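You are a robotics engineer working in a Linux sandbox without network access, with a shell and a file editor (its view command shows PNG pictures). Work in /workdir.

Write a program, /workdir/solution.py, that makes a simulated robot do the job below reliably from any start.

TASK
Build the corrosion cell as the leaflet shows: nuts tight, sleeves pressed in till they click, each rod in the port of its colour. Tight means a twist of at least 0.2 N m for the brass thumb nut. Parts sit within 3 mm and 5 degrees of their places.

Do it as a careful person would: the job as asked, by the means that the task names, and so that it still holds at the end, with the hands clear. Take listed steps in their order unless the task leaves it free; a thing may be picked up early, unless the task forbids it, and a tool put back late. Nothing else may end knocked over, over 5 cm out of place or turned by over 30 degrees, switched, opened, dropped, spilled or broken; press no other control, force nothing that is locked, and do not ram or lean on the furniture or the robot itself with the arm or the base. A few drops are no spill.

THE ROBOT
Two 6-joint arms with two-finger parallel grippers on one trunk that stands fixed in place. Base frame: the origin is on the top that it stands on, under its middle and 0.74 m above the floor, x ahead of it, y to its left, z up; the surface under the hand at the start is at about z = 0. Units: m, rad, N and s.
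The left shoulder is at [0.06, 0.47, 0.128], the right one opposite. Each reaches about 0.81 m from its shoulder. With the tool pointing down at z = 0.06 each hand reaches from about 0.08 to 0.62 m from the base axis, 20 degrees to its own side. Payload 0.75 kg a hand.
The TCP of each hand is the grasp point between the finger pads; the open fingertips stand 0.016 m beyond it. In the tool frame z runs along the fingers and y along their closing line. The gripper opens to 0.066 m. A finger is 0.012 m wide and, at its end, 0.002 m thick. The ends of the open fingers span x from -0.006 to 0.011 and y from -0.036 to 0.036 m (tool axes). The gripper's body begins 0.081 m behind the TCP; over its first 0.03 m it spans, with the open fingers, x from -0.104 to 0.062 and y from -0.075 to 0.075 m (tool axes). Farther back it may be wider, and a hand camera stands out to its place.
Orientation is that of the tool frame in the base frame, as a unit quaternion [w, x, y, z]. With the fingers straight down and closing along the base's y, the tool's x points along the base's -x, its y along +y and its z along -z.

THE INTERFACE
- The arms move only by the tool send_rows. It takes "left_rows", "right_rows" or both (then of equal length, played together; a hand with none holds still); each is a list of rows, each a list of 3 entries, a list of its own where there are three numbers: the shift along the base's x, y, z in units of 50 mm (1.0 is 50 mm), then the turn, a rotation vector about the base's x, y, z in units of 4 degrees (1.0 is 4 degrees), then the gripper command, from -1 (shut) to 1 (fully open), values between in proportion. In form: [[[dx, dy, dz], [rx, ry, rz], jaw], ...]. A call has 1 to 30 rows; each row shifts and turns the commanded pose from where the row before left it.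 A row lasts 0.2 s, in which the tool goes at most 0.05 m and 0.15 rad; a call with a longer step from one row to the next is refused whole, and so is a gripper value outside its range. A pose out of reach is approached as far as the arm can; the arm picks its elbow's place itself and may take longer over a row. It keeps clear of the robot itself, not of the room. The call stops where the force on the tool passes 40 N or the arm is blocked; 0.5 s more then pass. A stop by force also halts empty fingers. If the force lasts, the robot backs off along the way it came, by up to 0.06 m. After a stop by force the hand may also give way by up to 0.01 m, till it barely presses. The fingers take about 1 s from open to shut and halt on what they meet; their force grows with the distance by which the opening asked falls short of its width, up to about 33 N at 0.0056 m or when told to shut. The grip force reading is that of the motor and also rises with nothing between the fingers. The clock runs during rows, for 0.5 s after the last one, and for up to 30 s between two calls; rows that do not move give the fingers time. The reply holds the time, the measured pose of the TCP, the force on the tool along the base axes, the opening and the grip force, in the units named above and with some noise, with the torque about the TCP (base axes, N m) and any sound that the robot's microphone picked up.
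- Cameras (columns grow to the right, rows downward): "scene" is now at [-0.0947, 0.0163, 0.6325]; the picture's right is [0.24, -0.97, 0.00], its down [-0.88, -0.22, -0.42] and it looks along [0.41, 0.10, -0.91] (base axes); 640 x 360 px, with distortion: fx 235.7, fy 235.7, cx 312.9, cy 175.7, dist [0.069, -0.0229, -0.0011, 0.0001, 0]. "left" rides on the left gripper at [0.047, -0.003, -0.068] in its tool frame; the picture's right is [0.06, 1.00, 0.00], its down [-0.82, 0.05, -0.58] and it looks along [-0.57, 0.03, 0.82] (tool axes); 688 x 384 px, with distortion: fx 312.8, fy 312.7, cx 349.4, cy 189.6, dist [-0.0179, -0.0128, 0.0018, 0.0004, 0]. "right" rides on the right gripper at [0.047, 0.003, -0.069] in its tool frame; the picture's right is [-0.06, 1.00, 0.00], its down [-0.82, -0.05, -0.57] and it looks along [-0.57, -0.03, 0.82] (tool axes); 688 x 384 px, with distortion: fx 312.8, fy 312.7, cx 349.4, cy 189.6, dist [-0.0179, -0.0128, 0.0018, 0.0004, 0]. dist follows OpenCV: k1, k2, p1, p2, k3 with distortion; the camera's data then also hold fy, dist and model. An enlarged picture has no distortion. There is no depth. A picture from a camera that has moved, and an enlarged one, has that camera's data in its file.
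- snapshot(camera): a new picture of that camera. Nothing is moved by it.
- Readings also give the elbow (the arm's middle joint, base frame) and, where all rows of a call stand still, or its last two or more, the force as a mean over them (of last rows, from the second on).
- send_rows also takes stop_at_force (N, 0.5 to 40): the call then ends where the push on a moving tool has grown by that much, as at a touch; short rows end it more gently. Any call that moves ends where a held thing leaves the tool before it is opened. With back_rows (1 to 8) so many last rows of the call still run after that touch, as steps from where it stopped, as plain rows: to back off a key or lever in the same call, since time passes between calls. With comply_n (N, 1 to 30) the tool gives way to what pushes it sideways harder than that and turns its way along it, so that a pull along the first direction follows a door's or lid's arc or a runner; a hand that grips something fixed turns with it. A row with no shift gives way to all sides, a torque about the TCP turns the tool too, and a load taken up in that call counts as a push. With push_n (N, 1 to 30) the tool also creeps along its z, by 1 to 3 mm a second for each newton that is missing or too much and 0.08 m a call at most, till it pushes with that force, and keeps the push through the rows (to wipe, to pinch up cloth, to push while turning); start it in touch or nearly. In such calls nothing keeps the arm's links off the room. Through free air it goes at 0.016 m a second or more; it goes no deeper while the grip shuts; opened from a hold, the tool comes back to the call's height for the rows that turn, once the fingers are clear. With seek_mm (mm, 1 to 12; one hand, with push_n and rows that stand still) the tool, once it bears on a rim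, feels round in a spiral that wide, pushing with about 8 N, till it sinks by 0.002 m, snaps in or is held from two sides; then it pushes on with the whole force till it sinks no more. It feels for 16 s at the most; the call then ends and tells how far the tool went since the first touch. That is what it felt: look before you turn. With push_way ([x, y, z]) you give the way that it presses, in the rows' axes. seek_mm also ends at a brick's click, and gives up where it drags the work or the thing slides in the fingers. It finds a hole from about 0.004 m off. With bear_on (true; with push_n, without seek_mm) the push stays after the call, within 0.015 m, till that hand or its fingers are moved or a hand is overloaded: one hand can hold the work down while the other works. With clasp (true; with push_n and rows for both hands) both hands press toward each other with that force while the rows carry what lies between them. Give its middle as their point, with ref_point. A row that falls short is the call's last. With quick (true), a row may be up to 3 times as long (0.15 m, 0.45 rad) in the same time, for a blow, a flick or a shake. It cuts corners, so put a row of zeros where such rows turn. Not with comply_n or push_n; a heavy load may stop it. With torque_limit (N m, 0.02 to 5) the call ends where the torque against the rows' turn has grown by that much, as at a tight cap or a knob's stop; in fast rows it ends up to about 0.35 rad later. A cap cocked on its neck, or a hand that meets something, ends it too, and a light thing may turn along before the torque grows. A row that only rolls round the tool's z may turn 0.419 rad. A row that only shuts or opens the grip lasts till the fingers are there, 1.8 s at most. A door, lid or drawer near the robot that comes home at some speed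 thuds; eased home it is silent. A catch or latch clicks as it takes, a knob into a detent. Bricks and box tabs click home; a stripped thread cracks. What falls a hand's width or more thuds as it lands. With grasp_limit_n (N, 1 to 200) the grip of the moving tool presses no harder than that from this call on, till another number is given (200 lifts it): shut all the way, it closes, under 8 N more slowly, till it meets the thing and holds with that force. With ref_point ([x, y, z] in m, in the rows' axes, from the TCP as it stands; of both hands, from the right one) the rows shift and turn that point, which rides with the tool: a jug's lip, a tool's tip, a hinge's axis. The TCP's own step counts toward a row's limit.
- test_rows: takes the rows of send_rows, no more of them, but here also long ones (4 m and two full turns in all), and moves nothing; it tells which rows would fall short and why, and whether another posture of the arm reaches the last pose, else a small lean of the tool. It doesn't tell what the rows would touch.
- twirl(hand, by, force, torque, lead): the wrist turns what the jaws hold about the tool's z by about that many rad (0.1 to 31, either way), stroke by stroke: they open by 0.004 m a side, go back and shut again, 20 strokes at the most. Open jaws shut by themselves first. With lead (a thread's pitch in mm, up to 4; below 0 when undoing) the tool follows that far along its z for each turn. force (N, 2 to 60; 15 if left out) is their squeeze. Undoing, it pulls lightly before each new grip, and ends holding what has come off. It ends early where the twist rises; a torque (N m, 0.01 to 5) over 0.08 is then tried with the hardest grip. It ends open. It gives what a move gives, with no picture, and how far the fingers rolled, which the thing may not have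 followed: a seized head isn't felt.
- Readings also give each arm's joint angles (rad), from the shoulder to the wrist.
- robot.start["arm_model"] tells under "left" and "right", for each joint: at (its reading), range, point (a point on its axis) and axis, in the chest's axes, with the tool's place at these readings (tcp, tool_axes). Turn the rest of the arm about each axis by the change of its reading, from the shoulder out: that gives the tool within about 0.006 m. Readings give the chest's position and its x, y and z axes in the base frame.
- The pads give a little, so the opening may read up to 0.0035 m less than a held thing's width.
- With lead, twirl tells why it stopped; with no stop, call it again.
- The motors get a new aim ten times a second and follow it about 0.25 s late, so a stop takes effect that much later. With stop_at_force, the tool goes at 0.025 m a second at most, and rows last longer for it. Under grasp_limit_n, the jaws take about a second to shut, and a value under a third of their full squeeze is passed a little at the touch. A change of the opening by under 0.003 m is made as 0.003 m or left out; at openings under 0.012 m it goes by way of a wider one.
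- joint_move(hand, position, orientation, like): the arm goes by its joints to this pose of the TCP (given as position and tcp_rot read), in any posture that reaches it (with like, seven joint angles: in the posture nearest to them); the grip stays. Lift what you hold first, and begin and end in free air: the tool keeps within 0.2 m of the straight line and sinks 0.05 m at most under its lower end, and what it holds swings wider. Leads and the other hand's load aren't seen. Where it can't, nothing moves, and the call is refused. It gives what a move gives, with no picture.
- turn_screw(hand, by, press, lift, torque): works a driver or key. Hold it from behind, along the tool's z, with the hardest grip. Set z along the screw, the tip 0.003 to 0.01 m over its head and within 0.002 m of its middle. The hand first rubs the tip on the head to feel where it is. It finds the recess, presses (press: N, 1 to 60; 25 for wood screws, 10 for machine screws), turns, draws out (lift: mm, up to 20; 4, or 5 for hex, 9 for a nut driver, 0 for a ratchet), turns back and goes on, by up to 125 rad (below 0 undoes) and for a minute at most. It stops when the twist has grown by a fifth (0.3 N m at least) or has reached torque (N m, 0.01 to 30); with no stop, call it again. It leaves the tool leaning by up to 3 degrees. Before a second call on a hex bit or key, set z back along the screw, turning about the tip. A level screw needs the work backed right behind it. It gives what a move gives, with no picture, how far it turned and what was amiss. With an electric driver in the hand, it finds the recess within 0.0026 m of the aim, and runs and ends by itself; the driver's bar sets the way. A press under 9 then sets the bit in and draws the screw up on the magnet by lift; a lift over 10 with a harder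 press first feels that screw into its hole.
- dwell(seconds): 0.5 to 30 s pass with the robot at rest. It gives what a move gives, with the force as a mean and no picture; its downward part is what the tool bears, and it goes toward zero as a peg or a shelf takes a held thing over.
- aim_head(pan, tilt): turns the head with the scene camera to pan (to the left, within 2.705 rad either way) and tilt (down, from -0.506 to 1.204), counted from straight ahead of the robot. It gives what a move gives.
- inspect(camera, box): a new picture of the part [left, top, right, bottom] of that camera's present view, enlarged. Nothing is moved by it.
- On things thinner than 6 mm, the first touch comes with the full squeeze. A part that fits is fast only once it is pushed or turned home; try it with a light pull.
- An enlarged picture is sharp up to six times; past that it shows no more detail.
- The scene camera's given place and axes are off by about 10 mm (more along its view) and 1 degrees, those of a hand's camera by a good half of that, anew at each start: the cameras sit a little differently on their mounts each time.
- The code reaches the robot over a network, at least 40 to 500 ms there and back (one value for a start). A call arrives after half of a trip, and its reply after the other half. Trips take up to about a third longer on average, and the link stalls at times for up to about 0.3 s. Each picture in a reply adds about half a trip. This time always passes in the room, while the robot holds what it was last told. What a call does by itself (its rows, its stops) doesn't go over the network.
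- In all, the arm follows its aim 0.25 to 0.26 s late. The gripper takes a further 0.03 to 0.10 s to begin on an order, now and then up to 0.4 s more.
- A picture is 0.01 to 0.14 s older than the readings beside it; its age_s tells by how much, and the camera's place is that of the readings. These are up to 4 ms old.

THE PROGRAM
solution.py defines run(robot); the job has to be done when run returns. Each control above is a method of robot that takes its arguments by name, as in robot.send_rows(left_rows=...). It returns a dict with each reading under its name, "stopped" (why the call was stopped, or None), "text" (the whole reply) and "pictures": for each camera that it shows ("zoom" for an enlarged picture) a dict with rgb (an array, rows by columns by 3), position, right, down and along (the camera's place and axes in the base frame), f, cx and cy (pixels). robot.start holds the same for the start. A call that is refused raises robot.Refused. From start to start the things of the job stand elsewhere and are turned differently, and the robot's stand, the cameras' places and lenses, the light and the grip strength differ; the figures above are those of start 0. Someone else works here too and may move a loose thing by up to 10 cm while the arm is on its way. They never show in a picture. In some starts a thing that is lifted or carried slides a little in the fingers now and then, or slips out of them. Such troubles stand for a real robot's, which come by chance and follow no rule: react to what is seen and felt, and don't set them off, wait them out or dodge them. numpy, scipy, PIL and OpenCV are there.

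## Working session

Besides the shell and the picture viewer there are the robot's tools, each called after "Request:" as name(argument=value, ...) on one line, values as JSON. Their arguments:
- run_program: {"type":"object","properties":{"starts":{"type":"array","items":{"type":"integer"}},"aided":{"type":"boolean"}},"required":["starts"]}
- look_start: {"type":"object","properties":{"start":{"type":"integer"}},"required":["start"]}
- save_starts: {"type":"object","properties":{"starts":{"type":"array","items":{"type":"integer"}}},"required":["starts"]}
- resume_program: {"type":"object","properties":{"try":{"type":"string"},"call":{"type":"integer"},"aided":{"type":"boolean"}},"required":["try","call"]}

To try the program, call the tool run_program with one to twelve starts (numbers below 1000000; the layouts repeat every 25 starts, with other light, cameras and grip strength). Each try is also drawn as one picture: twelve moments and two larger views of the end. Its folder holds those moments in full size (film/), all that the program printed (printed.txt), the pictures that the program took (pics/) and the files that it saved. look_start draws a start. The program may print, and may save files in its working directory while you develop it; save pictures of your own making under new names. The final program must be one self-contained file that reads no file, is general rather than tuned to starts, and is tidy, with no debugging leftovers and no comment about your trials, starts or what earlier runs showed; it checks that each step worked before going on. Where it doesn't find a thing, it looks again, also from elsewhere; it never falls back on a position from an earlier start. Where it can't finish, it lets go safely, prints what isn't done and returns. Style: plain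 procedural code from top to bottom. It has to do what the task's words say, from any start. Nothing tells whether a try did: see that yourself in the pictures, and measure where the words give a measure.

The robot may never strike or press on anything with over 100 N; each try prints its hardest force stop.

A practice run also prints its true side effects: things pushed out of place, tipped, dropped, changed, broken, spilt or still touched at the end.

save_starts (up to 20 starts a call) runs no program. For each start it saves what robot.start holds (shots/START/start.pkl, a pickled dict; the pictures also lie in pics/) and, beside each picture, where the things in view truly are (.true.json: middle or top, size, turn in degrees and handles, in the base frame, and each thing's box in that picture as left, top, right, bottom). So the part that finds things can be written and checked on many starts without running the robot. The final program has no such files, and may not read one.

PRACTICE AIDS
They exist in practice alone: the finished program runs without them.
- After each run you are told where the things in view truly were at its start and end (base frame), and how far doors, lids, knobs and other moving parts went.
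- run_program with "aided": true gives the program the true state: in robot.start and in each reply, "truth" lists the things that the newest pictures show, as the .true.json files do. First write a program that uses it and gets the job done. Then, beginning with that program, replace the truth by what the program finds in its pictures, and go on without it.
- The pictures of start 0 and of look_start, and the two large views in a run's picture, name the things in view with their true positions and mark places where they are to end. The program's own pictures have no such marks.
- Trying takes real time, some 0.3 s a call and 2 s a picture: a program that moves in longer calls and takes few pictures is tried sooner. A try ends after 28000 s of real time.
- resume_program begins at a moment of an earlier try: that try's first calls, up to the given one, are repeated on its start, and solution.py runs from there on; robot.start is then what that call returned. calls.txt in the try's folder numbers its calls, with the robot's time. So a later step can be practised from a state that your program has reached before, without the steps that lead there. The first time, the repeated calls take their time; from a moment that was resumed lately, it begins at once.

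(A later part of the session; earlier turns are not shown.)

```bash
cd /workdir; cat src/f_find.py; cat src/h_survey.py
```

```text
# ---------------------------------------------------------------- finding the parts in a view

BENCH = (-0.04, 0.68, -0.62, 0.64)      # the part of the bench within the arms' reach: least and most x and y
CELL = 2 * MM                           # the pixel of a map of the bench
SURE = {"jar": 0.45, "nut": 0.5}       # the share of a model's edges that has to be met, where it is not 0.7

# Hue and its spread in degrees, least and most saturation, least and most value.
COLOURS = {
    "bench": (139, 9, 0.14, 0.3, 0.5, 1.3), "glass": (140, 22, 0.09, 0.42, 0.45, 1.3),
    "steel": (185, 29, 0.06, 0.3, 0.4, 1.15), "white": (0, 180, 0, 0.135, 0.95, 9), "black": (0, 180, 0, 0.14, 0, 0.62),
    "brass": (48, 22, 0.13, 1, 0.25, 9), "orange": (15, 8, 0.45, 1, 0.5, 9), "red": (3, 9, 0.5, 1, 0.35, 9),
    "yellow": (50, 9, 0.6, 1, 0.5, 9), "green": (131, 14, 0.45, 1, 0.3, 9), "blue": (216, 14, 0.4, 1, 0.3, 9),
    "purple": (268, 20, 0.28, 1, 0.3, 9)}

# How a part looks from above: the colours that it may show, and in mm at which height and between which radii.
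SPOTS = {"stand": (["steel"], 14, 0, 77), "gasket": (["orange"], 8, 43, 57), "lid": (["white"], 10, 48, 78),
         "nut": (["brass", "white"], 10, 5, 13), "sleeve": (["black"], 14, 0, 10)}


def painted(view, colour):
    """Which pixels have a colour, with the light set such that the green bench looks as usual."""
    if "hsv" not in view:
        few = view["rgb"][::4, ::4].reshape(-1, 3)
        green = few[(few[:, 1] > 1.08 * few[:, 0]) & (few[:, 1] > few[:, 2]) & (few[:, 1] > 45)]
        bench = np.median(green, axis=0) if len(green) > 200 else np.array([150.0, 185.0, 160.0])
        view["hsv"] = cv2.cvtColor((view["rgb"] / bench * (0.81, 1.0, 0.87)).astype(np.float32), cv2.COLOR_RGB2HSV)
    hue, spread, s0, s1, v0, v1 = COLOURS[colour]
    h, s, v = cv2.split(view["hsv"])
    return ((abs((h - hue + 180) % 360 - 180) <= spread) & (s >= s0) & (s <= s1) & (v >= v0) & (v <= v1)).astype(np.float32)


def bench_map(view, layer, z):
    """A layer of the picture laid out on the level plane at height z; zero where that is out of sight."""
    x, y = np.meshgrid(np.arange(*BENCH[:2], CELL), np.arange(*BENCH[2:], CELL))
    pixels = project(view, np.dstack([x, y, np.full(x.shape, z)]))
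    return sample(layer, pixels) * in_sight(view, pixels)


def map_place(score):
    row, column = np.unravel_index(score.argmax(), score.shape)
    return np.array([BENCH[0] + column * CELL, BENCH[2] + row * CELL])


def kernel_axes(reach, yaw=0.0):
    ticks = np.arange(-int(reach / CELL), int(reach / CELL) + 1) * CELL
    x, y = np.meshgrid(ticks, ticks)
    return x * math.cos(yaw) + y * math.sin(yaw), y * math.cos(yaw) - x * math.sin(yaw)


def mean_under(layer, kernel):
    kernel = kernel.astype(np.float32) / np.count_nonzero(kernel)
    return cv2.filter2D(layer, -1, kernel, borderType=cv2.BORDER_CONSTANT)


def colour_score(view, kind, foot):
    """A map of how well a part's colour fills its shape and not the ring round it."""
    colours, z, hole, radius = SPOTS[kind]
    r = np.hypot(*kernel_axes((1.3 * radius + 10) * MM)) / MM
    body, ring = (r >= hole) & (r <= radius), (r > 1.15 * radius + 4) & (r <= 1.3 * radius + 10)
    seen = bench_map(view, np.ones(view["size"][::-1], np.float32), foot + z * MM)
    layers = [bench_map(view, painted(view, colour), foot + z * MM) for colour in colours]
    return np.max([mean_under(layer, body) / np.maximum(mean_under(seen, body), 0.6)
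                   - mean_under(layer, ring) / np.maximum(mean_under(seen, ring), 0.3) for layer in layers], axis=0)


def glass_score(view):
    """A map of how clearly the bench darkens inside the two rims of a jar."""
    x, y = kernel_axes(0.056)
    rim = (abs(np.hypot(x, y) - 0.05) < 0.0025) / 0.05
    shade, score = np.log(cv2.GaussianBlur(view["rgb"][..., 0], (0, 0), 1) + 10), 0
    for z in (0.001, 0.081):
        level = cv2.GaussianBlur(bench_map(view, shade, z), (0, 0), 0.8)
        dx, dy = (cv2.Sobel(level, cv2.CV_32F, *d) / 8 for d in ((1, 0), (0, 1)))
        weight = cv2.erode(bench_map(view, painted(view, "glass"), z), np.ones((5, 5))) / np.hypot(np.hypot(dx, dy), 0.012)
        score = score + (mean_under(dx * weight, x * rim) + mean_under(dy * weight, y * rim)) / 2
    return score


def spots(view, kind, count, foot):
    """The places where a part of this kind may stand, the clearest first."""
    score, places = glass_score(view) if kind == "jar" else colour_score(view, kind, foot), []
    while len(places) < count and score.max() > 0.2:
        places.append(map_place(score))
        row, column = np.unravel_index(score.argmax(), score.shape)
        cv2.circle(score, (int(column), int(row)), int(1.3 * MODELS[kind]["radius"] / CELL), 0, -1)
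    return places


def likely_turns(view, kind, T):
    """How a keyed part may be turned: the lid by the colours of its ports, the stand by its studs."""
    turns = np.arange(120) * 3 * DEG
    poses = [T @ upright(0, 0, 0, turn) for turn in turns]
    if kind == "lid":
        ring = np.array([polar(11, a) + (0,) for a in np.arange(8) * math.pi / 4])
        scores = sum(sample(painted(view, colour), project(view, [apply(P, (port + ring) * MM) for P in poses])).sum(1)
                     for colour, port in PORTS[1:])
        return [turns[np.convolve(np.tile(scores, 3), np.hanning(7), "same")[120:240].argmax()]]
    studs = dict(MODELS[kind], rims=MODELS[kind]["rims"][2:])
    scores = np.array([edge_scores(view, studs, P, np.zeros((1, 3)), 1.5)[0] for P in poses])
    best = turns[scores.argmax()]
    return [best + a * DEG for a in (0, 110, 125, -110, -125)]


def fit_part(view, kind, guess, radius, lean, others=()):
    """Fits a standing part within a radius of a guess, however it is turned. Returns pose, share and covariance."""
    model, keyed = MODELS[kind], kind in KEYED
    doubt = [0.004, 0.004, 0.3 * lean, lean, lean, 0.05 if keyed else 0]
    plain = dict(model, rims=model["rims"][:2], flanks=[]) if keyed else model
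    fit = search_model(view, plain, guess, radius, doubt, others)[0]
    if not keyed:
        return fit
    fits = [fit_model([view], model, fit[0] @ upright(0, 0, 0, turn), doubt, 0.004, others)
            for turn in likely_turns(view, kind, fit[0])]
    return max(fits, key=lambda fit: fit[1])


def find_parts(view, kind, count, things, foot=0.0):
    """Poses of up to so many parts of one kind that stand where nothing is known to be."""
    model, found = MODELS[kind], []
    taken = [(t["pose"], MODELS[t["kind"]]["radius"]) for t in things if t["kind"] in MODELS and t["pose"] is not None]
    for place in spots(view, kind, count + (14 if model["radius"] < 0.02 else 3), foot):
        guess = upright(*place, foot)
        T, share, _ = fit_part(view, kind, guess, 0.006 + 0.25 * model["radius"], 0.025, screens(things, {"pose": guess}))
        note('  spot',kind,place*1e3,fmt(T),'%.2f'%share)
        middle = on_plane(view, project(view, apply(T, (0, 0, model["middle"]))), foot + model["middle"])[0]
        T = upright(*middle[:2], foot, yaw_of(T))
        if share > SURE.get(kind, 0.7) and all(apart(T, P) > 0.75 * (model["radius"] + radius) for P, radius in taken):
            found.append(T)
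            taken.append((T, model["radius"]))
        if len(found) == count:
            break
    return found


def best_placing(score_of, yaws, least):
    scores = [(score.max(), map_place(score), yaw) for yaw in yaws for score in [score_of(yaw)]]
    best, place, yaw = max(scores, key=lambda entry: entry[0])
    note('  placing',place*1e3,yaw/DEG,'%.2f'%best)
    return upright(*place, 0, yaw) if best > least else None


def find_leaflet(view):
    """The middle of the leaflet's lower edge; its x points behind the leaflet."""
    paper, bench = (bench_map(view, painted(view, colour), 0.0) for colour in ("white", "bench"))

    def score_of(yaw):
        x, y = kernel_axes(0.26, yaw)
        sheet = (x > 0) & (x < 0.03) & (abs(y) < 0.215)
        return mean_under(paper - bench, sheet) - mean_under(paper, (abs(x) < 0.03) & (abs(y) < 0.255) & ~sheet)

    return best_placing(score_of, np.arange(-15, 16) * 2 * DEG, 0.15)


def cap_map(view, colour):
    """Where a rod with a cap of this colour seems to stand in the rack."""
    layer = bench_map(view, painted(view, colour), HANDLING[rod_kind(colour)]["height"] + 0.005)
    return mean_under(layer, np.hypot(*kernel_axes(0.01)) < 0.009)


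def find_rack(view):
    """The rack's pose, from its dark body and the row of caps above it."""
    caps = np.max([cap_map(view, colour) for colour in {colour for colour, _ in PORTS}], axis=0)
    dark = bench_map(view, painted(view, "black"), 0.04)

    def score_of(yaw):
        x, y = kernel_axes(0.17, yaw)
        slots = np.min([np.hypot(x, y - slot) for slot in RACK_SLOTS], axis=0) < 0.004
        body, ends = (abs(x) < 0.02) & (abs(y) < 0.138), (abs(x) < 0.02) & (abs(abs(y) - 0.155) < 0.01)
        return mean_under(caps, slots) + mean_under(dark, body) - 0.5 * mean_under(dark, ends)

    return best_placing(score_of, np.arange(-45, 45) * 2 * DEG, 0.7)


def find_rods(view, rack, rods):
    """Gives those of the rods whose colour shows above a slot of the rack their pose."""
    places = apply(rack, [(0, slot, 0.042 - RACK_DEPTH) for slot in RACK_SLOTS])
    cells = ((places[:, :2] - (BENCH[0], BENCH[2])) / CELL)[None]
    match = np.array([sample(cv2.dilate(cap_map(view, rod["colour"]), np.ones((9, 9))), cells)[0] for rod in rods])
    note('  rods',match.max(1))
    for i, j in zip(*linear_sum_assignment(-match)):
        if match[i, j] > 0.3:
            rods[i]["pose"] = pose(places[j])


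def tube_points(tubes):
    return [[np.add((x, y), polar(radius + MM, a)).tolist() + [z] for a in np.arange(16) * math.pi / 8 for z in (z0, z1)]
            for x, y, z0, z1, radius, _ in tubes]


def hiding(view, things):
    """The view with the robot's feet and these things blanked out, but for what shows through the jar."""
    shapes = tube_points(ROBOT_FEET)
    for thing in things:
        T, kind = thing["pose"], thing["kind"]
        if T is None or kind == "jar":
            continue
        if kind == "leaflet":
            shapes.append(apply(T, [(x, y, z) for x, z in ((0, 0), (0.17, 0.27)) for y in (-0.22, 0.22)]))
        elif kind == "rack":
            shapes.append(apply(T, lattice(-0.021, 0.021, -0.14, 0.14, 0, 0.043, 1)))
        else:
            shapes += [apply(T, points) for points in tube_points(MODELS[kind]["tubes"])]
    hidden = np.zeros(view["size"][::-1], np.uint8) if view["hidden"] is None else view["hidden"].copy()
    for points in shapes:
        pixels = project(view, points)
        pixels = np.clip(pixels[pixels[:, 0] > -1e4], -4000, 6000)
        if len(pixels) > 2:
            cv2.fillConvexPoly(hidden, cv2.convexHull(pixels.astype(np.int32)), 1)
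    return dict(view, hidden=hidden)


def take_stock(things, view):
    """Looks in a view for the things that have no pose, the large ones first."""
    leaflet, rack, mark = the(things, "leaflet"), the(things, "rack"), cell_mark(things)
    if leaflet["pose"] is None:
        leaflet["pose"] = find_leaflet(view)
    for kind in ("lid", "cell", "gasket", "rod", "jar", "nut", "sleeve"):
        lost = [thing for thing in ([mark] if kind == "cell" else loose(things, kind)) if thing["pose"] is None]
        if lost and kind == "rod":
            before_leaflet = hiding(view, [thing for thing in things if thing["kind"] in ("stand", "lid")])
            rack["pose"] = find_rack(before_leaflet) if rack["pose"] is None else rack["pose"]
            if rack["pose"] is not None:
                find_rods(before_leaflet, rack["pose"], loose(things, "rod"))
        elif lost:
            foot = mark["seat"][2, 3] if kind == "cell" else 0.0
            for thing, T in zip(lost, find_parts(hiding(view, things), lost[0]["kind"], len(lost), things, foot)):
                set_pose(things, thing, T)
# ---------------------------------------------------------------- looking round

# Heading and pitch of the views from which an arm is calibrated.
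CALIBRATION_VIEWS = [(0, 0), (1.7, 0.1), (0, 0.4), (-1.7, -0.15), (-2.6, -0.3)]


def reach_of(arm, T):
    return length((T[:3, 3] - SHOULDER[arm["side"]])[:2])


def scene_view(job):
    """The whole bench as the scene camera sees it, with the arms out of the way."""
    robot = job["robot"]
    for arm in job["arms"]:
        park(arm)
    picture = robot.snapshot(camera="scene")["pictures"]["scene"]
    whole = make_view(picture, nudged(given_pose(picture), job["eye"]))
    xs, ys = np.linspace(*BENCH[:2], 4), np.linspace(*BENCH[2:], 4)
    boxes = [zoom_box(whole, [(x, y, 0) for x in xs[i:i + 2] for y in ys[j:j + 2]], 107) for i, j in np.ndindex(3, 3)]
    view = mosaic([robot.inspect(camera="scene", box=box)["pictures"]["zoom"] for box in boxes], whole["camera"])
    note('scene view',dbg(view,'scene'))
    return view


def lookouts(things):
    """Points of the bench to search by hand: those behind the rack and the cell first."""
    rack, stand = the(things, "rack")["pose"], the(things, "stand")["pose"]
    points = [] if rack is None else [apply(rack, (0.09, y, 0)) for y in (0.06, -0.12)]
    points += [] if stand is None else [stand[:3, 3] * (1, 1, 0) + d for d in ((0.11, 0, 0), (0.05, -0.12, 0))]
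    return points + [np.array([x, y, 0]) for y in (-0.45, -0.18, 0.15, 0.42) for x in (0.18, 0.36, 0.54)]


def find(job, wanted):
    """Looks for those of the wanted things that are lost: with the scene camera, then from place to place by hand."""
    things = job["things"]
    lost = lambda: [thing["name"] for thing in wanted if thing["pose"] is None]
    if lost():
        take_stock(things, scene_view(job))
    for point in lookouts(things):
        if not lost():
            return
        note('searching',lost(),point)
        arm = min(job["arms"], key=lambda arm: reach_of(arm, pose(point)))
        try:
            place = viewpoint(arm, point, 0.3, margin=0.04)
        except Trouble:
            continue
        arm["opening"] = FULL_OPENING
        travel(arm, place)
        view = look(arm)
        note('search view',dbg(view,'search'))
        take_stock(things, view)
    if lost():
        raise Trouble("not to be found: " + ", ".join(lost()))


def sight(arm, part, heading, pitch):
    """Looks at a large part from one more side, and calibrates the arm by all that it has seen."""
    kind, model = part["kind"], MODELS[part["kind"]]
    middle = apply(part["pose"], (0, 0, 0.6 * model["middle"]))
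    travel(arm, viewpoint(arm, middle, 0.24 if kind == "lid" else 0.29, heading, pitch, 0.025))
    if not arm["sightings"] and not calibrate_fingers(arm):
        raise Trouble("the %s camera does not see its fingers" % arm["side"])
    T, share, _ = fit_part(look(arm), kind, part["pose"], 0.07, 0.04)
    if share > 0.4:
        view = look(arm, extent(kind, T, 0.008))
        T, share, covariance = fit_model([view], model, T, [0.01, 0.01, 0.008, 0.05, 0.05, 0.08], 0.003)
        note('sight',arm['side'],dbg(view,'cal_'+kind,(kind,T),T=T),fmt(T),'%.2f'%share,'was',fmt(part['pose']),tru(kind,T))
    if share < 0.6:
        set_pose(arm["things"], part, None)
        raise Trouble("the %s is not where it was" % kind)
    set_pose(arm["things"], part, add_sighting(arm, view, T, covariance, kind))


def calibrate(job, arm):
    """Calibrates an arm on the nearer of stand and lid. The second arm takes over the first one's frame."""
    things = job["things"]
    stand, lid = the(things, "stand"), the(things, "lid")
    find(job, [thing for thing in things if thing["kind"] not in ("nut", "sleeve")])
    near = min(stand, lid, key=lambda part: reach_of(arm, part["pose"]) + 0.1 * (part is lid))
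    known = stand["pose"] if arm["other"]["sightings"] else None
    arm["sightings"] = []
    for part, views in ((near, CALIBRATION_VIEWS), (stand, CALIBRATION_VIEWS[:2] if near is lid else [])):
        for heading, pitch in views:
            sight(arm, part, heading, pitch)
    if known is not None:
        arm["base"] = known @ inverse(stand["pose"]) @ arm["base"]
    places = calibrate_arm(arm)
    misses = [length((camera_at(arm, s["q"]) @ s["seen"] - places[s["mark"]])[:3, 3]) for s in arm["sightings"]]
    note('calibrated',arm['side'],np.array(misses)*1e3,'offsets',arm['offsets']*1e3,'base',fmt(arm['base']))
    if max(misses) > 0.003 or apart(arm["base"], np.eye(4)) > 0.03:
        for other in job["arms"]:
            other["sightings"], other["base"] = [], np.eye(4)
        raise Trouble("the %s arm's views do not agree" % arm["side"])
    for kind, T in places.items():
        set_pose(things, the(things, kind), T)


def calibrate_scene_camera(job):
    """Sets the scene camera right by the stand and the lid, and finds everything else again."""
    things, view = job["things"], scene_view(job)
    points, pixels = [], []
    for kind in KEYED:
        T, share, _ = fit_part(view, kind, the(things, kind)["pose"], 0.06, 0.04)
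        if share < 0.6:
            set_pose(things, the(things, kind), None)
            raise Trouble("the %s is not where it was" % kind)
        edge = outline(MODELS[kind], T, view)[0][::20]
        points.append(apply(the(things, kind)["pose"], edge))
        pixels.append(project(view, apply(T, edge)))

    def misfit(x):
        error = project(dict(view, camera=nudged(view["camera"], x)), np.vstack(points)) - np.vstack(pixels)
        return np.r_[x / 0.015, error.ravel() / 1.5]

    job["eye"] = robust_fit(misfit, robust_fit(misfit, np.zeros(6), 6), 6)
    note('eye',job['eye']*1e3,'misfit %.2f'%(1.5*abs(misfit(job['eye'])[6:]).max()))
    for thing in things:
        thing["doubt"], thing["pose"] = 0.0, thing["pose"] if thing["kind"] in KEYED else None
    take_stock(things, dict(view, camera=nudged(view["camera"], job["eye"])))
    note('stock',*['\n   %s %s %s'%(t['name'],t['pose'] is not None and fmt(t['pose']),t['pose'] is not None and tru(t['kind'],t['pose'])) for t in things])


def calibrate_all(job):
    """Calibrates both arms and the scene camera."""
    job["eye"] = np.zeros(6)
    for arm in job["arms"]:
        arm["sightings"], arm["base"] = [], np.eye(4)
    for arm in job["arms"]:
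        calibrate(job, arm)
    calibrate_scene_camera(job)
```

```bash
cd /workdir; cat src/g_handle.py
```

```text
# ---------------------------------------------------------------- measuring a part

def measure(arm, part, radius, view=None):
    """Finds a standing part within a radius of where it is thought to be. Returns its pose, or None."""
    kind = part["kind"]
    view = view or look(arm, extent(kind, part["pose"], radius))
    if arm["load"] is not None:
        arm["load"]["pose"] = hand_at(arm) @ arm["grip"]
    lean = 0.02 if "rod" in kind else 0.01 if kind == "lid" else UPRIGHT
    others = screens(arm["things"], part) + ([([(0, 0, 0, RACK_DEPTH, 0.02)], part["pose"])] if "rod" in kind else [])
    doubt = [0.003, 0.003, 0.0015, lean, lean, 0.05 if kind in KEYED else 0]
    T, share, _ = search_model(view, MODELS[kind], part["pose"], radius, doubt, others)[0]
    note('measure',part['name'],dbg(view,kind,(kind,T),others=others,T=T,guess=part['pose']),fmt(T),'%.2f'%share,'was',fmt(part['pose']),tru(kind,T))
    if share < (0.3 if kind in SURE else 0.45):
        return None
    return T if "rod" in kind else upright(*T[:3, 3], yaw_of(T))


def locate(arm, part, radius, view=None):
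    """Measures a part anew; one that is not there counts as lost."""
    set_pose(arm["things"], part, measure(arm, part, radius, view))
    if part["pose"] is None:
        raise Trouble("the %s is not where it was" % part["name"])


def see_load(arm):
    """Measures how the held part sits in the fingers."""
    kind = arm["load"]["kind"]
    view = look(arm, extent(kind, hand_at(arm) @ arm["grip"], 0.008))
    hand, model = hand_at(arm), MODELS[kind]
    pinch = hand @ pose((0, 0, 0.008))
    part = inverse(pinch) @ hand @ arm["grip"]

    def edges_of(T, view):
        points, tangents, _ = outline(model, T @ part, view)
        return apply(part, points), tangents @ part[:3, :3].T

    doubt = [0.002, 0.001, 0.002, 0.02, 0.05, 0.03 if model["radius"] > 0.02 else 0]
    fits = [fit_edges([view], edges_of, nudged(pinch, np.array(x)), doubt, 0.003, model["faint"])
            for x in [(0,) * 6, (0, 0, 0.003, 0, 0, 0), (0, 0, 0, 0, 0.04, 0), (0, 0, 0, 0, -0.04, 0)]]
    T, share, _ = max(fits, key=lambda fit: fit[1])
    note('load',kind,dbg(view,'load_'+kind,(kind,T@part),T=T@part,hand=hand,grip=arm['grip'],width=arm['width']),'%.2f'%share,difference(pinch,T)*[1e3,1e3,1e3,57.3,57.3,57.3],fmt(T@part),tru(kind,T@part))
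    if share > (0.3 if kind in SURE else 0.4):
        arm["grip"] = inverse(hand) @ T @ part


# ---------------------------------------------------------------- choosing grips

HOVER = 0.045       # how far from a part the hand stops to look at it
LOOSE = 0.007       # how far the fingers open to let go
HEADINGS = np.arange(36) * 10 * DEG


def grasp_pose(kind, T, heading, pitch, way=1):
    """The hand's pose on a part at T; for a ring, way tells which side of it is pinched."""
    grip, R = HANDLING[kind], tool_axes(heading, pitch)
    pinch = apply(T, (0, 0, grip["height"])) + way * grip["aside"] * R[:, 1]
    return pose(pinch - R @ (0 if kind == "nut" else 2 * MM, 0, TIP[2] - grip["depth"]), R)


def backed_off(T, distance):
    return shifted(T, -distance * T[:3, 2])


def pose_cost(arm, poses, opening, around, least=1.5 * MM):
    """How awkward or tight it is to move the hand between these poses; infinite if it cannot be done."""
    postures = [joints_for(arm, T) for T in poses]
    if any(q is None for q in postures) or np.ptp(postures, axis=0).max() > 1.2:
        return math.inf
    balls = hand_points(opening)
    gap = min(clearance(arm["side"], q, T, balls, around) for q, T in zip(postures, poses))
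    return math.inf if gap < least else max(map(strain, postures)) + 0.01 / min(gap - least + 0.0025, 0.03)


def pick_cost(arm, kind, T, around):
    grip = HANDLING[kind]
    return pose_cost(arm, [T, backed_off(T, HOVER), raised(T, grip["lift"])], grip["opening"], around)


def place_cost(arm, kind, T, around):
    grip = HANDLING[kind]
    return pose_cost(arm, [T, raised(T, grip["rise"])], grip["width"] + LOOSE, around, -0.5 * MM)


def plan_grasp(arms, part, seat):
    """The best arm, and heading, pitch and way, to take a part such that it can then be put on its seat."""
    kind, turn = part["kind"], yaw_of(seat) - yaw_of(part["pose"])
    around, liked = obstacles(arms[0]["things"], [part]), 15 * DEG if "rod" in kind else 0.0
    best = (math.inf, None, None)
    for pitch in sorted(np.arange(-2, 10) * 5 * DEG, key=lambda pitch: abs(pitch - liked - 0.01)):
        extra = 3 * abs(pitch - liked) + 12 * max(0, pitch - 20 * DEG)
        for arm in arms if extra + 0.6 < best[0] else ():
            for way in (1, -1) if HANDLING[kind]["aside"] else (1,):
                places = np.array([place_cost(arm, kind, grasp_pose(kind, seat, h + turn, pitch, way), around)
                                   for h in HEADINGS])
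                for heading, place in zip(HEADINGS, places if kind in KEYED else [places.min()] * len(places)):
                    if extra + place < best[0]:
                        T = grasp_pose(kind, part["pose"], heading, pitch, way)
                        tried = sum(side == arm["side"] and abs(wrap(h - heading)) < 0.5 for side, h in part["tried"])
                        cost = extra + place + pick_cost(arm, kind, T, around) + 0.7 * tried
                        best = (cost, arm, (heading, pitch, way)) if cost < best[0] else best
    return best


def turned_to_suit(arm, seat):
    """The seat, turned about its axis as suits the arm best unless the held part is keyed."""
    part, around = arm["load"], obstacles(arm["things"], [arm["load"]])
    turns = [upright(0, 0, 0, turn) for turn in np.arange(1 if part["kind"] in KEYED else 72) * 5 * DEG]
    costs = [place_cost(arm, part["kind"], seat @ turn @ inverse(arm["grip"]), around) for turn in turns]
    if min(costs) == math.inf:
        raise Trouble("the %s cannot be put in its place as it is held" % part["name"])
    return turns[int(np.argmin(costs))]


# ---------------------------------------------------------------- taking hold

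def close_in(arm, T):
    """Brings the hand from its hover onto a pose."""
    glide(arm, backed_off(T, 0.025))
    glide(arm, T, 0.008)
    settle(arm, T, 1.2 * MM, 1.2 * MM)
    note('closed in',fmt(inverse(T)@hand_at(arm)))
    if length((hand_at(arm) - T)[:3, 3]) > 0.004:
        raise Trouble("the %s hand does not get to its place" % arm["side"])


def grips(arm, kind):
    return -0.0045 < arm["width"] - HANDLING[kind]["width"] < 0.003 and arm["width"] > 0.0018


def pick(arm, part, how):
    kind, grip = part["kind"], HANDLING[part["kind"]]
    arm["opening"] = grip["opening"]
    part["tried"].append((arm["side"], how[0]))
    travel(arm, backed_off(grasp_pose(kind, part["pose"], *how), HOVER))
    locate(arm, part, 0.012)
    close_in(arm, grasp_pose(kind, part["pose"], *how))
    locate(arm, part, 0.003)
    shut(arm)
    note('closed',arm['width'],arm['reply'][arm['side']+'_grip_force'])
    if not grips(arm, kind):
        raise Trouble("the %s was missed" % part["name"])
    arm["load"], arm["grip"], part["home"] = part, inverse(hand_at(arm)) @ part["pose"], part["pose"]
    lift(arm, grip["lift"])
    learn_sag(arm, 1.0)
    if not grips(arm, kind):
        raise Trouble("the %s slipped out" % part["name"])
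    see_load(arm)


# ---------------------------------------------------------------- putting down

def foot_at(arm, q=None):
    """The place of the held part's foot, or of the empty hand."""
    return (hand_at(arm, q) @ (np.eye(4) if arm["load"] is None else arm["grip"]))[:3, 3]


def dipped(arm, q, depth):
    """The posture q lowered at the shoulder alone, which moves things at its own height straight down."""
    return q + SHOULDER_JOINT * depth / length((foot_at(arm, q) - SHOULDER[arm["side"]])[:2])


def dip(arm, depth, step=0.003):
    """Lowers the hand at the shoulder alone."""
    start, n = arm["aim"].copy(), math.ceil(depth / step)
    start[1] = arm["q"][1]
    path = [dipped(arm, start, depth * t) for t in np.arange(n + 1) / n]
    play_freely(arm, [q + SHOULDER_JOINT * friction(start) for q in path + path[-1:]] + path[-1:])


def come_down(arm, goal):
    """Shakes the joints to the middle of their friction just above a posture, and lowers the shoulder onto it."""
    band, above = friction(goal) + 0.0015, dipped(arm, goal, -0.004)
    play_freely(arm, [above + band * (a, -abs(a) - 0.5, a, a, a, a) for a in DITHER[2:]]
                + [goal + SHOULDER_JOINT * band] * 2 + [goal])


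def line_up(arm, mouth):
    """Brings the held part to rest a little above the mouth of its seat, such that the shoulder can lower it in."""
    for attempt in range(8):
        come_down(arm, dipped(arm, need_joints(arm, mouth @ inverse(arm["grip"])), -0.005))
        if attempt == 0:
            see_load(arm)
        else:
            look(arm)
        height = foot_at(arm)[2] - mouth[2, 3]
        miss = (foot_at(arm, dipped(arm, arm["q"], height)) - mouth[:3, 3])[:2]
        note('line_up',miss*1e3,'%.1f'%(height*1e3),(arm['q']-arm['aim'])*1e3)
        if length(miss) < (0.45 + 0.08 * attempt) * MM and height > 0.5 * MM:
            return
        learn_sag(arm, 0.8 if attempt == 0 else 0.4)


def sink(arm, T):
    """Lowers the hand straight toward T, against whatever it meets."""
    play_freely(arm, against_friction(arm["aim"], straight_path(arm, hand_at(arm, arm["aim"]), T, 0.005)))
    note('sink',(hand_at(arm)[:3,3]-T[:3,3])*1e3,arm['force'],arm['width'])


def lower(arm, seat, entry, rest):
    """Lowers the held part into a seat that it enters at one height and comes to rest in at another."""
    height = lambda: foot_at(arm)[2] - seat[2, 3]
    mouth, first = raised(seat, entry), min(entry - rest, 0.01)
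    for _ in range(3):
        glide(arm, raised(mouth, 0.01) @ inverse(arm["grip"]))
        line_up(arm, mouth)
        dip(arm, height() - entry + first + 0.001)
        note('dipped to %.1f of %.1f'%(height()*1e3,entry*1e3),(foot_at(arm)-seat[:3,3])*1e3,arm['force'])
        if height() > entry - 0.6 * first:
            dip(arm, 0.007)
            note('dipped more to %.1f'%(height()*1e3),(foot_at(arm)-seat[:3,3])*1e3,arm['force'])
        if height() < entry - 0.55 * first:
            break
    else:
        raise Trouble("the %s does not enter its seat" % arm["load"]["name"])
    for beyond in (0.002, 0.006, 0.011):
        if height() > rest + 1.2 * MM:
            sink(arm, raised(seat, rest - beyond) @ inverse(arm["grip"]))
    note('lowered to %.1f'%(height()*1e3),(foot_at(arm)-seat[:3,3])*1e3)
    if height() > rest + 3.5 * MM:
        raise Trouble("the %s sticks above its seat" % arm["load"]["name"])


def let_go(arm):
    part = arm["load"]
    part["pose"] = hand_at(arm) @ arm["grip"]
    glide(arm, hand_at(arm))
    set_opening(arm, HANDLING[part["kind"]]["width"] + LOOSE)
    arm["load"] = None
    lift(arm, 0.05)


def set_down(arm, place):
    """Stands the held part on the bench, or a rod in its slot of the rack."""
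    part = arm["load"]
    place = upright(*place[:3, 3], yaw_of(place))
    travel(arm, raised(place, HANDLING[part["kind"]]["lift"]) @ inverse(arm["grip"]))
    lower(arm, place, RACK_DEPTH if "rod" in part["kind"] else 0.005, 0.0)
    let_go(arm)
    part["pose"] = place


def back_off(arm):
    """Frees a hand after trouble: it puts back what it still holds, and rises."""
    part = arm["load"]
    if part is not None and not grips(arm, part["kind"]):
        part["pose"] = arm["load"] = None
    if arm["load"] is not None:
        lift(arm, HANDLING[part["kind"]]["rise"] if foot_at(arm)[2] < 0.13 else 0.02)
        see_load(arm)
        set_down(arm, part["home"])
    elif not arm["parked"]:
        set_opening(arm, min(FULL_OPENING, max(arm["opening"], arm["width"] + LOOSE)))
        lift(arm, 0.05)
```

```bash
cd /workdir; cat src/i_steps.py; cat src/z_main.py; cat my/z_hooks.py; cat my/ed.py; cat my/lg.sh
```

```text
# ---------------------------------------------------------------- putting a part in its place

def look_at_cell(arm, heading=0.0):
    """Views the cell from above and measures where it stands."""
    mark = cell_mark(arm["things"])
    travel(arm, viewpoint(arm, apply(the(arm["things"], "stand")["pose"], (0, 0, 0.08)), 0.24, heading))
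    locate(arm, mark, 0.012)


def check_seated(arm, part, seat):
    """Looks whether a part that was let go sits on its seat, and if so makes it part of the cell."""
    things, kind = arm["things"], part["kind"]
    stand, pinch = the(things, "stand"), (0, 0, HANDLING[kind]["height"])
    for heading in (None, 0.0, 1.6)[1 if MODELS[kind]["radius"] > 0.02 else 0:]:
        part["pose"] = stand["pose"] @ seat
        if heading is not None:
            travel(arm, viewpoint(arm, apply(part["pose"], pinch), 0.2, heading))
        if kind != "lid":
            locate(arm, cell_mark(things), 0.008)
        part["pose"] = stand["pose"] @ seat
        T = measure(arm, part, 0.008)
        if T is not None:
            error = apply(T, pinch) - apply(part["pose"], pinch)
            note('seated',part['name'],error*1e3)
            if length(error[:2]) < 3 * MM and abs(error[2]) < 3 * MM:
                part["seat"] = seat @ pose(inverse(part["pose"])[:2] @ T[:, 3] @ np.eye(3)[:2]) if kind == "jar" else seat
                return
    part["pose"] = T
    raise Trouble("the %s does not sit in its place" % part["name"])


def install(job, part, seat):
    """Takes a loose part and puts it on its seat, which is given in the stand's frame."""
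    things, kind = job["things"], part["kind"]
    stand, handling = the(things, "stand"), HANDLING[kind]
    find(job, things)
    _, arm, how = plan_grasp(job["arms"], part, stand["pose"] @ seat)
    note('PLAN',part['name'],arm and arm['side'],how and np.array(how[:2])/DEG,_)
    if arm is None:
        raise Trouble("no hand can bring the %s to its place" % part["name"])
    if kind == "lid":
        look_at_cell(arm)
    pick(arm, part, how)
    seat = seat @ turned_to_suit(arm, stand["pose"] @ seat)
    travel(arm, raised(stand["pose"] @ seat, handling["rise"]) @ inverse(arm["grip"]))
    see_load(arm)
    if kind != "lid":
        locate(arm, cell_mark(things), 0.012)
    arm["heard"] = ""
    lower(arm, stand["pose"] @ seat, handling["entry"], handling["rest"])
    if kind == "sleeve" and how[1] < 7 * DEG:
        press(arm, stand["pose"] @ seat @ inverse(arm["grip"]))
    part["fast"] = kind != "nut" and (kind != "sleeve" or clicked(arm))
    let_go(arm)
    check_seated(arm, part, raised(seat, 0.0 if part["fast"] else handling["rest"]))


def pair_off(job, parts, seats):
    """The part that is to go on the first of the seats, chosen such that one hand reaches each part and its seat."""
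    cell = the(job["things"], "stand")["pose"]
    costs = [[min(max(0, reach_of(arm, part["pose"]) - 0.5) ** 2 + 3 * max(0, reach_of(arm, cell @ seat) - 0.5) ** 2
                  for arm in job["arms"]) for part in parts] for seat in seats]
    return parts[linear_sum_assignment(costs)[1][0]]


def install_next(job, name, seats):
    """Puts one of the loose parts of this name on the first of the seats that are left for them."""
    find(job, job["things"])
    parts = [thing for thing in job["things"] if thing["name"] == name and thing["seat"] is None]
    install(job, pair_off(job, parts, seats), seats[0])


# ---------------------------------------------------------------- working on a part in the cell

def upright_hand(job, part, opening, pose_of, turns):
    """The arm, and heading and pitch, with which a hand works on a part of the cell as nearly upright as can be."""
    around, options = obstacles(job["things"], [part]), []
    for arm in job["arms"]:
        for pitch in np.arange(9) * 1.5 * DEG:
            for heading in bearing(arm["side"], part["pose"][:3, 3]) + np.array(turns):
                T = pose_of(part, heading, pitch)
                cost = pose_cost(arm, [T, backed_off(T, HOVER)], opening, around)
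                options.append((cost + 12 * pitch, len(options), arm, heading, pitch))
    cost, _, arm, heading, pitch = min(options)
    note('UPRIGHT',part['name'],arm['side'],heading/DEG,pitch/DEG,cost)
    if cost == math.inf:
        raise Trouble("no hand reaches the %s in its place" % part["name"])
    return arm, heading, pitch


def hover_over(job, part, opening, pose_of, turns):
    """Brings a hand over a part of the cell, measures the cell, and returns the arm, its heading and its pitch."""
    find(job, job["things"])
    arm, heading, pitch = upright_hand(job, part, opening, pose_of, turns)
    arm["opening"] = opening
    travel(arm, backed_off(pose_of(part, heading, pitch), HOVER))
    locate(arm, cell_mark(job["things"]), 0.012)
    return arm, heading, pitch


# ---------------------------------------------------------------- the sleeves

def clicked(arm):
    return "snap" in arm["heard"] or "click" in arm["heard"]


def press(arm, T):
    """Pushes the hand ever harder toward a point below T, till a click is heard or the fingers slide on."""
    for depth in np.arange(0.006, 0.052, 0.005):
        if clicked(arm) or arm["force"][2] > 31 or hand_at(arm)[2, 3] < T[2, 3] - 0.003:
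            return
        sink(arm, raised(T, -depth))


def fingertips_on(sleeve, heading, pitch):
    R = tool_axes(heading, pitch)
    return pose(apply(sleeve["pose"], (0, 0, MODELS["sleeve"]["top"])) - R @ TIP, R)


def press_home(job, sleeve):
    """Presses a sleeve that stands in its port home with the fingertips."""
    arm, heading, pitch = hover_over(job, sleeve, 0.0125, fingertips_on, HEADINGS)
    T = fingertips_on(sleeve, heading, pitch)
    close_in(arm, raised(T, 0.005))
    arm["heard"] = ""
    dip(arm, hand_at(arm)[2, 3] - T[2, 3] + 0.002)
    press(arm, T)
    sleeve["fast"] = clicked(arm)
    glide(arm, hand_at(arm))
    lift(arm, 0.05)
    if not sleeve["fast"]:
        raise Trouble("a sleeve does not click")


# ---------------------------------------------------------------- the nuts

LEAD = 1.25 * MM / (2 * math.pi)    # the thread's way for each rad
SNUG, TIGHT, FIRM = 0.1, 0.22, 0.3      # twists in N m; the task asks for 0.2
NUT_OPENING = 0.037


def on_nut(nut, heading, pitch):
    return grasp_pose("nut", nut["pose"], heading, pitch)


def nut_height(nut):
    return nut["seat"][2, 3] - NUT_SEAT * MM


def set_nut_height(things, nut, height):
    nut["seat"] = raised(nut["seat"], float(np.clip(height, 0, HANDLING["nut"]["rest"])) - nut_height(nut))
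    nut["pose"] = the(things, "stand")["pose"] @ nut["seat"]


def surround_nut(job, nut):
    """Puts open fingers round a nut on its stud. Returns the arm and the angles between which its hand can roll."""
    arm, heading, pitch = hover_over(job, nut, NUT_OPENING + 0.003, on_nut, [0.0])
    close_in(arm, on_nut(nut, heading, pitch))
    around, balls, span = obstacles(job["things"], [nut]), hand_points(NUT_OPENING), []
    for sign in (-1, 1):
        postures = [np.r_[arm["aim"][:5], sign * a] for a in np.arange(0.5, 2.65, 0.15)]
        free = [clearance(arm["side"], q, hand_at(arm, q), balls[len(FINGER_POINTS) * 2:], around) > 0.012 for q in postures]
        span.append(postures[max(0, (free + [False]).index(False) - 1)][5])
    note('span',span)
    return arm, span


def regrip(arm, nut, angle, force):
    """Lets go of the nut, rolls back to an angle, follows the nut down and grips it again."""
    set_opening(arm, NUT_OPENING)
    stopped = roll(arm, angle)
    above = hand_at(arm)[2, 3] - on_nut(nut, 0.0, 0.0)[2, 3]
    if above > 1.2 * MM and not stopped:
        dip(arm, above - 0.3 * MM)
    shut(arm, force)
    note('regrip',(hand_at(arm)[:3,3]-on_nut(nut,0,0)[:3,3])*1e3,arm['width'],arm['reply'][arm['side']+'_grip_force'])
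    if stopped or not grips(arm, "nut"):
        raise Trouble("the fingers lost a nut")


def turn_nut(arm, nut, angle, step, **limit):
    """Rolls the gripped nut on by an angle. Returns whether the twist reached the limit on the way."""
    start, height = arm["q"][5], nut_height(nut)
    set_nut_height(arm["things"], nut, height - angle * LEAD)
    stopped = roll(arm, arm["aim"][5] + angle, step, **limit)
    note('turned %.2f of %.2f'%(arm['q'][5]-start,angle),limit,'lag %.1f torque %.2f'%((arm['aim'][5]-arm['q'][5])*1e3,arm['reply'][arm['side']+'_ft_torque'][2]),arm['force'],(hand_at(arm)[:3,3]-on_nut(nut,0,0)[:3,3])*1e3)
    set_nut_height(arm["things"], nut, height - (arm["q"][5] - start) * LEAD)
    if not grips(arm, "nut") or stopped and "torque" not in stopped:
        raise Trouble("the fingers lost a nut")
    return bool(stopped)


def leave_nut(arm):
    set_opening(arm, NUT_OPENING)
    lift(arm, 0.05)


def run_down(job, nut):
    """Spins a nut down, with a light grip, till it is a little above the lid, which one nut alone would tilt."""
    arm, (low, high) = surround_nut(job, nut)
    while nut_height(nut) > 1.4 * MM:
        angle = min(high - low, (nut_height(nut) - 1.2 * MM) / LEAD)
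        regrip(arm, nut, max(low, min(-angle / 2, high - angle)), 14)
        turn_nut(arm, nut, angle, 0.4)
    leave_nut(arm)


def snug_down(job, nut):
    """Turns a nut till it bears on the lid."""
    arm, (low, high) = surround_nut(job, nut)
    for _ in range(math.ceil(30 / (high - low))):
        regrip(arm, nut, low, 200)
        if turn_nut(arm, nut, high - low, 0.3, torque_limit=SNUG):
            return leave_nut(arm)
    raise Trouble("a nut does not come down on the lid")


def tighten(job, nut):
    """Turns a nut in short strokes, since slipping fingers drag the cell, till it is tight, and then a little more."""
    arm, _ = surround_nut(job, nut)
    for _ in range(12):
        regrip(arm, nut, -0.5, 200)
        if turn_nut(arm, nut, 0.8, 0.1, torque_limit=TIGHT):
            nut["fast"] = True
            turn_nut(arm, nut, 0.45, 0.08, torque_limit=FIRM)
            return leave_nut(arm)
    raise Trouble("a nut does not get tight")
# ---------------------------------------------------------------- the job

def persist(job, step, *arguments, tries=5):
    """Carries out a step; after trouble it frees the hands and begins the step again."""
    for left in range(tries - 1, -1, -1):
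        note('STEP',step.__name__,[a for a in arguments if isinstance(a,str)],checkpoint(job))
        try:
            return step(job, *arguments)
        except (Trouble, job["robot"].Refused) as trouble:
            note('TROUBLE',trouble,trouble_picture(job))
            print("%s; %s" % (trouble, "trying again" if left else "giving up"))
            for arm in job["arms"]:
                back_off(arm)
    raise Trouble("a step failed %d times" % tries)


def install_all(job, name, places):
    """Puts the parts of a name on their seats, given in mm in the stand's frame."""
    seats = [pose(np.array(place) * MM) for place in places]
    for done in range(len(seats) - sum(t["name"] == name and t["seat"] is None for t in job["things"]), len(seats)):
        persist(job, install_next, name, seats[done:], tries=7)


def build_cell(job):
    """The leaflet's steps, in their order."""
    things = job["things"]
    of_kind = lambda kind: [thing for thing in things if thing["kind"] == kind]
    install_all(job, "jar", [(0, 0, JAR_SEAT)])
    install_all(job, "gasket", [(*the(things, "jar")["seat"][:2, 3] / MM, GASKET_SEAT)])
    install_all(job, "lid", [(0, 0, LID_SEAT)])

    install_all(job, "nut", [(x, y, NUT_SEAT) for x, y in STUDS])
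    if len(loose(things, "sleeve")) == len(PORTS):
        for step in (run_down, snug_down, tighten):
            for nut in of_kind("nut"):
                persist(job, step, nut, tries=3)

    install_all(job, "sleeve", [(x, y, LID_SEAT + z - SPIGOT) for _, (x, y, z) in PORTS[::-1]])
    for sleeve in of_kind("sleeve"):
        if not sleeve["fast"]:
            persist(job, press_home, sleeve, tries=3)

    for colour in dict(PORTS):
        install_all(job, colour + " rod", [(x, y, ROD_SEAT) for c, (x, y, _) in PORTS if c == colour])


def new_job(robot):
    things = new_things()
    right, left = (new_arm(robot, side, things) for side in ("right", "left"))
    right["other"], left["other"] = left, right
    return {"robot": robot, "things": things, "arms": [right, left], "eye": np.zeros(6)}


def clear_the_view(job):
    """Lifts the hands well over the bench, of which nothing is known yet, and turns the head toward it."""
    for arm in job["arms"]:
        if hand_at(arm)[2, 3] < 0.3:
            play_freely(arm, [arm["aim"] - SHOULDER_JOINT * a for a in (0.1, 0.2, 0.3)])
        park(arm)
    job["robot"].aim_head(pan=0.0, tilt=1.0)


def run(robot):
    job = new_job(robot)
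    try:
        persist(job, clear_the_view)
        persist(job, calibrate_all)
        build_cell(job)
    except (Trouble, robot.Refused) as trouble:
        print("Stopped:", trouble)
    for arm in job["arms"]:
        try:
            if arm["load"] is not None:
                back_off(arm)
            park(arm)
        except (Trouble, robot.Refused) as trouble:
            print("The %s hand is not clear: %s" % (arm["side"], trouble))
    parts = [thing for thing in job["things"] if thing["kind"] in HANDLING]
    undone = [part["name"] + (" not in place" if part["seat"] is None else " not fast")
              for part in parts if part["seat"] is None or not part["fast"]]
    print("Not done: " + ", ".join(undone) if undone else "The cell is built.")
# ---- development hooks (not part of the final program)
import os as _os, pickle as _pk, time as _time, traceback as _tb
np.set_printoptions(precision=2,suppress=True,linewidth=200)
_LOG=open('log.txt','w'); _os.makedirs('dbg',exist_ok=True); _os.makedirs('states',exist_ok=True)
_S={'calls':0,'clock':0,'n':0,'t0':_time.time(),'truth':None}
def note(*a): print('[%d|%.0f|%.0f]'%(_S['calls'],_S['clock'],_time.time()-_S['t0']),*a,file=_LOG,flush=True)
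def fmt(T): return '(%.1f %.1f %.1f | tilt %.1f %.1f yaw %.1f)'%(*(T[:3,3]*1000),T[0,2]/DEG,T[1,2]/DEG,yaw_of(T)/DEG)
def tru(kind,T):
    w={'rod':'electrode','long rod':'electrode'}.get(kind,kind); c=[t for t in _S['truth'] or [] if t['name'].split()[-1] in (w,kind.split()[-1])]
    if not c: return ''
    t=min(c,key=lambda t:length(np.subtract(t['centre'][:2],T[:2,3])))
    return 'TRUE %.0f %.0f z %.0f..%.0f yaw %s'%(t['centre'][0]*1e3,t['centre'][1]*1e3,t['foot_top_z'][0]*1e3,t['foot_top_z'][1]*1e3,t.get('yaw')) if length(np.subtract(t['centre'][:2],T[:2,3]))<0.06 else ''
class Wrap:
    def __init__(s,rb): s.rb=rb; s.start=rb.start; s.Refused=rb.Refused
    def __getattr__(s,name):
        def call(**k):
            r=getattr(s.rb,name)(**k); _S['calls']+=1; _S['clock']=r.get('clock',_S['clock'])
            if r.get('truth'): _S['truth']=r['truth']
            extra=[l for l in r['text'].split('\n') if not l.startswith(('clock','left_','right_','chest','head pan','left joints allow','right joints allow','taken')) and 'times; it has' not in l]
            if name not in('snapshot','inspect','joint_move') and (r['stopped'] or 'heard' in r['text'] or 'out of reach' in r['text'] or 'push_n' in k):
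                h=k.get('hand') or ('left' if 'left_rows' in k else 'right')
                note('   >',name,'F',r.get(h+'_ft_force'),'w',r.get(h+'_gripper_width'),'|',' / '.join(extra)[:420])
            return r
        return call
def _draw(view,P):
    im=np.ascontiguousarray((255*(np.clip(view['rgb'][:,:,::-1],0,255)/255)**0.8).astype(np.uint8))
    for k,pts in enumerate(P):
        for u in project(view,pts):
            if abs(u).max()<3000: cv2.circle(im,tuple(int(v) for v in u*8),7,[(255,0,255),(0,255,255),(255,255,0)][k%3],-1,cv2.LINE_AA,3)
    return im
def dbg(view,name,*items,others=(),**extra):
    _S['n']+=1; f='dbg/%03d_%s'%(_S['n'],name.replace(' ','_'))
    cv2.imwrite(f+'.jpg',_draw(view,[apply(T,outline(MODELS[k],T,view,others,7)[0]) for k,T in items]))
    d={k:v for k,v in view.items() if k not in('rgb','raw','hidden','hsv')}; d['pic']={k:v for k,v in view['raw'].items() if k!='rgb'}
    d['jpg']=cv2.imencode('.jpg',np.clip(view['raw']['rgb'],0,255).astype(np.uint8),[cv2.IMWRITE_JPEG_QUALITY,97])[1]; d['hidden']=None if view['hidden'] is None else cv2.imencode('.png',view['hidden'])[1]; d.update(extra,others=others)
    _pk.dump(d,open(f+'.pkl','wb'))
    return '#%d'%_S['n']
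_make_view=make_view
def make_view(picture,camera):
    v=_make_view(picture,camera); v['raw']=picture; return v
def checkpoint(job):
    rb=job['robot']
    for o in [job]+job['arms']: o['robot']=None
    _pk.dump(dict(job=job,calls=_S['calls'],pictures={k:dict(p,rgb=p['rgb'][:,:,:1]*0) for k,p in rb.start['pictures'].items()}),open('states/%d.pkl'%_S['calls'],'wb'))
    for o in [job]+job['arms']: o['robot']=rb
    return ''
def trouble_picture(job):
    return _tb.format_exc().strip().split('\n')[-3].strip()[-60:]
def load_state(path,robot):
    pass
    d=_pk.load(open(path,'rb')); _S['calls']=d['calls']; robot.start=dict(robot.start,pictures=d['pictures']); job=d['job']
    for o in [job]+job['arms']: o['robot']=robot
    for t in job['things']: t.setdefault('tried',[])
    return job
_run=run
def run(robot):
    try: _run(Wrap(robot))
    finally: note('END','rss %.0f MB cpu %.0f'%(_res.getrusage(0).ru_maxrss/1e3,_time.process_time())); print('calls',_S['calls'],'clock %.0f'%_S['clock'],'real %.0f'%(_time.time()-_S['t0']))
import resource as _res
_end=note
import glob as _g
def _p(f): return _g.glob('/workdir/src/'+f+'*')[0]
def sub(f,a,b):
    s=open(_p(f)).read(); assert s.count(a)==1,(f,s.count(a),a); open(_p(f),'w').write(s.replace(a,b))
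def cut(f,start,end,new):
    s=open(_p(f)).read(); i=s.index(start); j=len(s) if end is None else s.index(end,i); open(_p(f),'w').write(s[:i]+new+s[j:])
#!/bin/bash
# lg.sh rundir from to [pattern]  -> compact log lines between two call numbers
awk -F'[][|]' -v a=${2:-0} -v b=${3:-99999} '/^\[/{c=$2} c>=a&&c<=b' /workdir/runs/$(cd /workdir/runs; ls -d $1 2>/dev/null || ls -d $1*)/log.txt | grep -v '  spot\|  placing\|span\|torque grew' | grep -E "${4:-.}" | sed -E 's/ TRUE/ T/g; s/\| tilt/|/g; s/^\[([0-9]+)\|[0-9]+\|[0-9]+\]/\1/; s/ was \([^)]*\)//; s/ +/ /g; s/yaw //g; s/-0\.0 /0 /g; s/ 0\.0 / 0 /g' | cut -c1-${W:-170}
```

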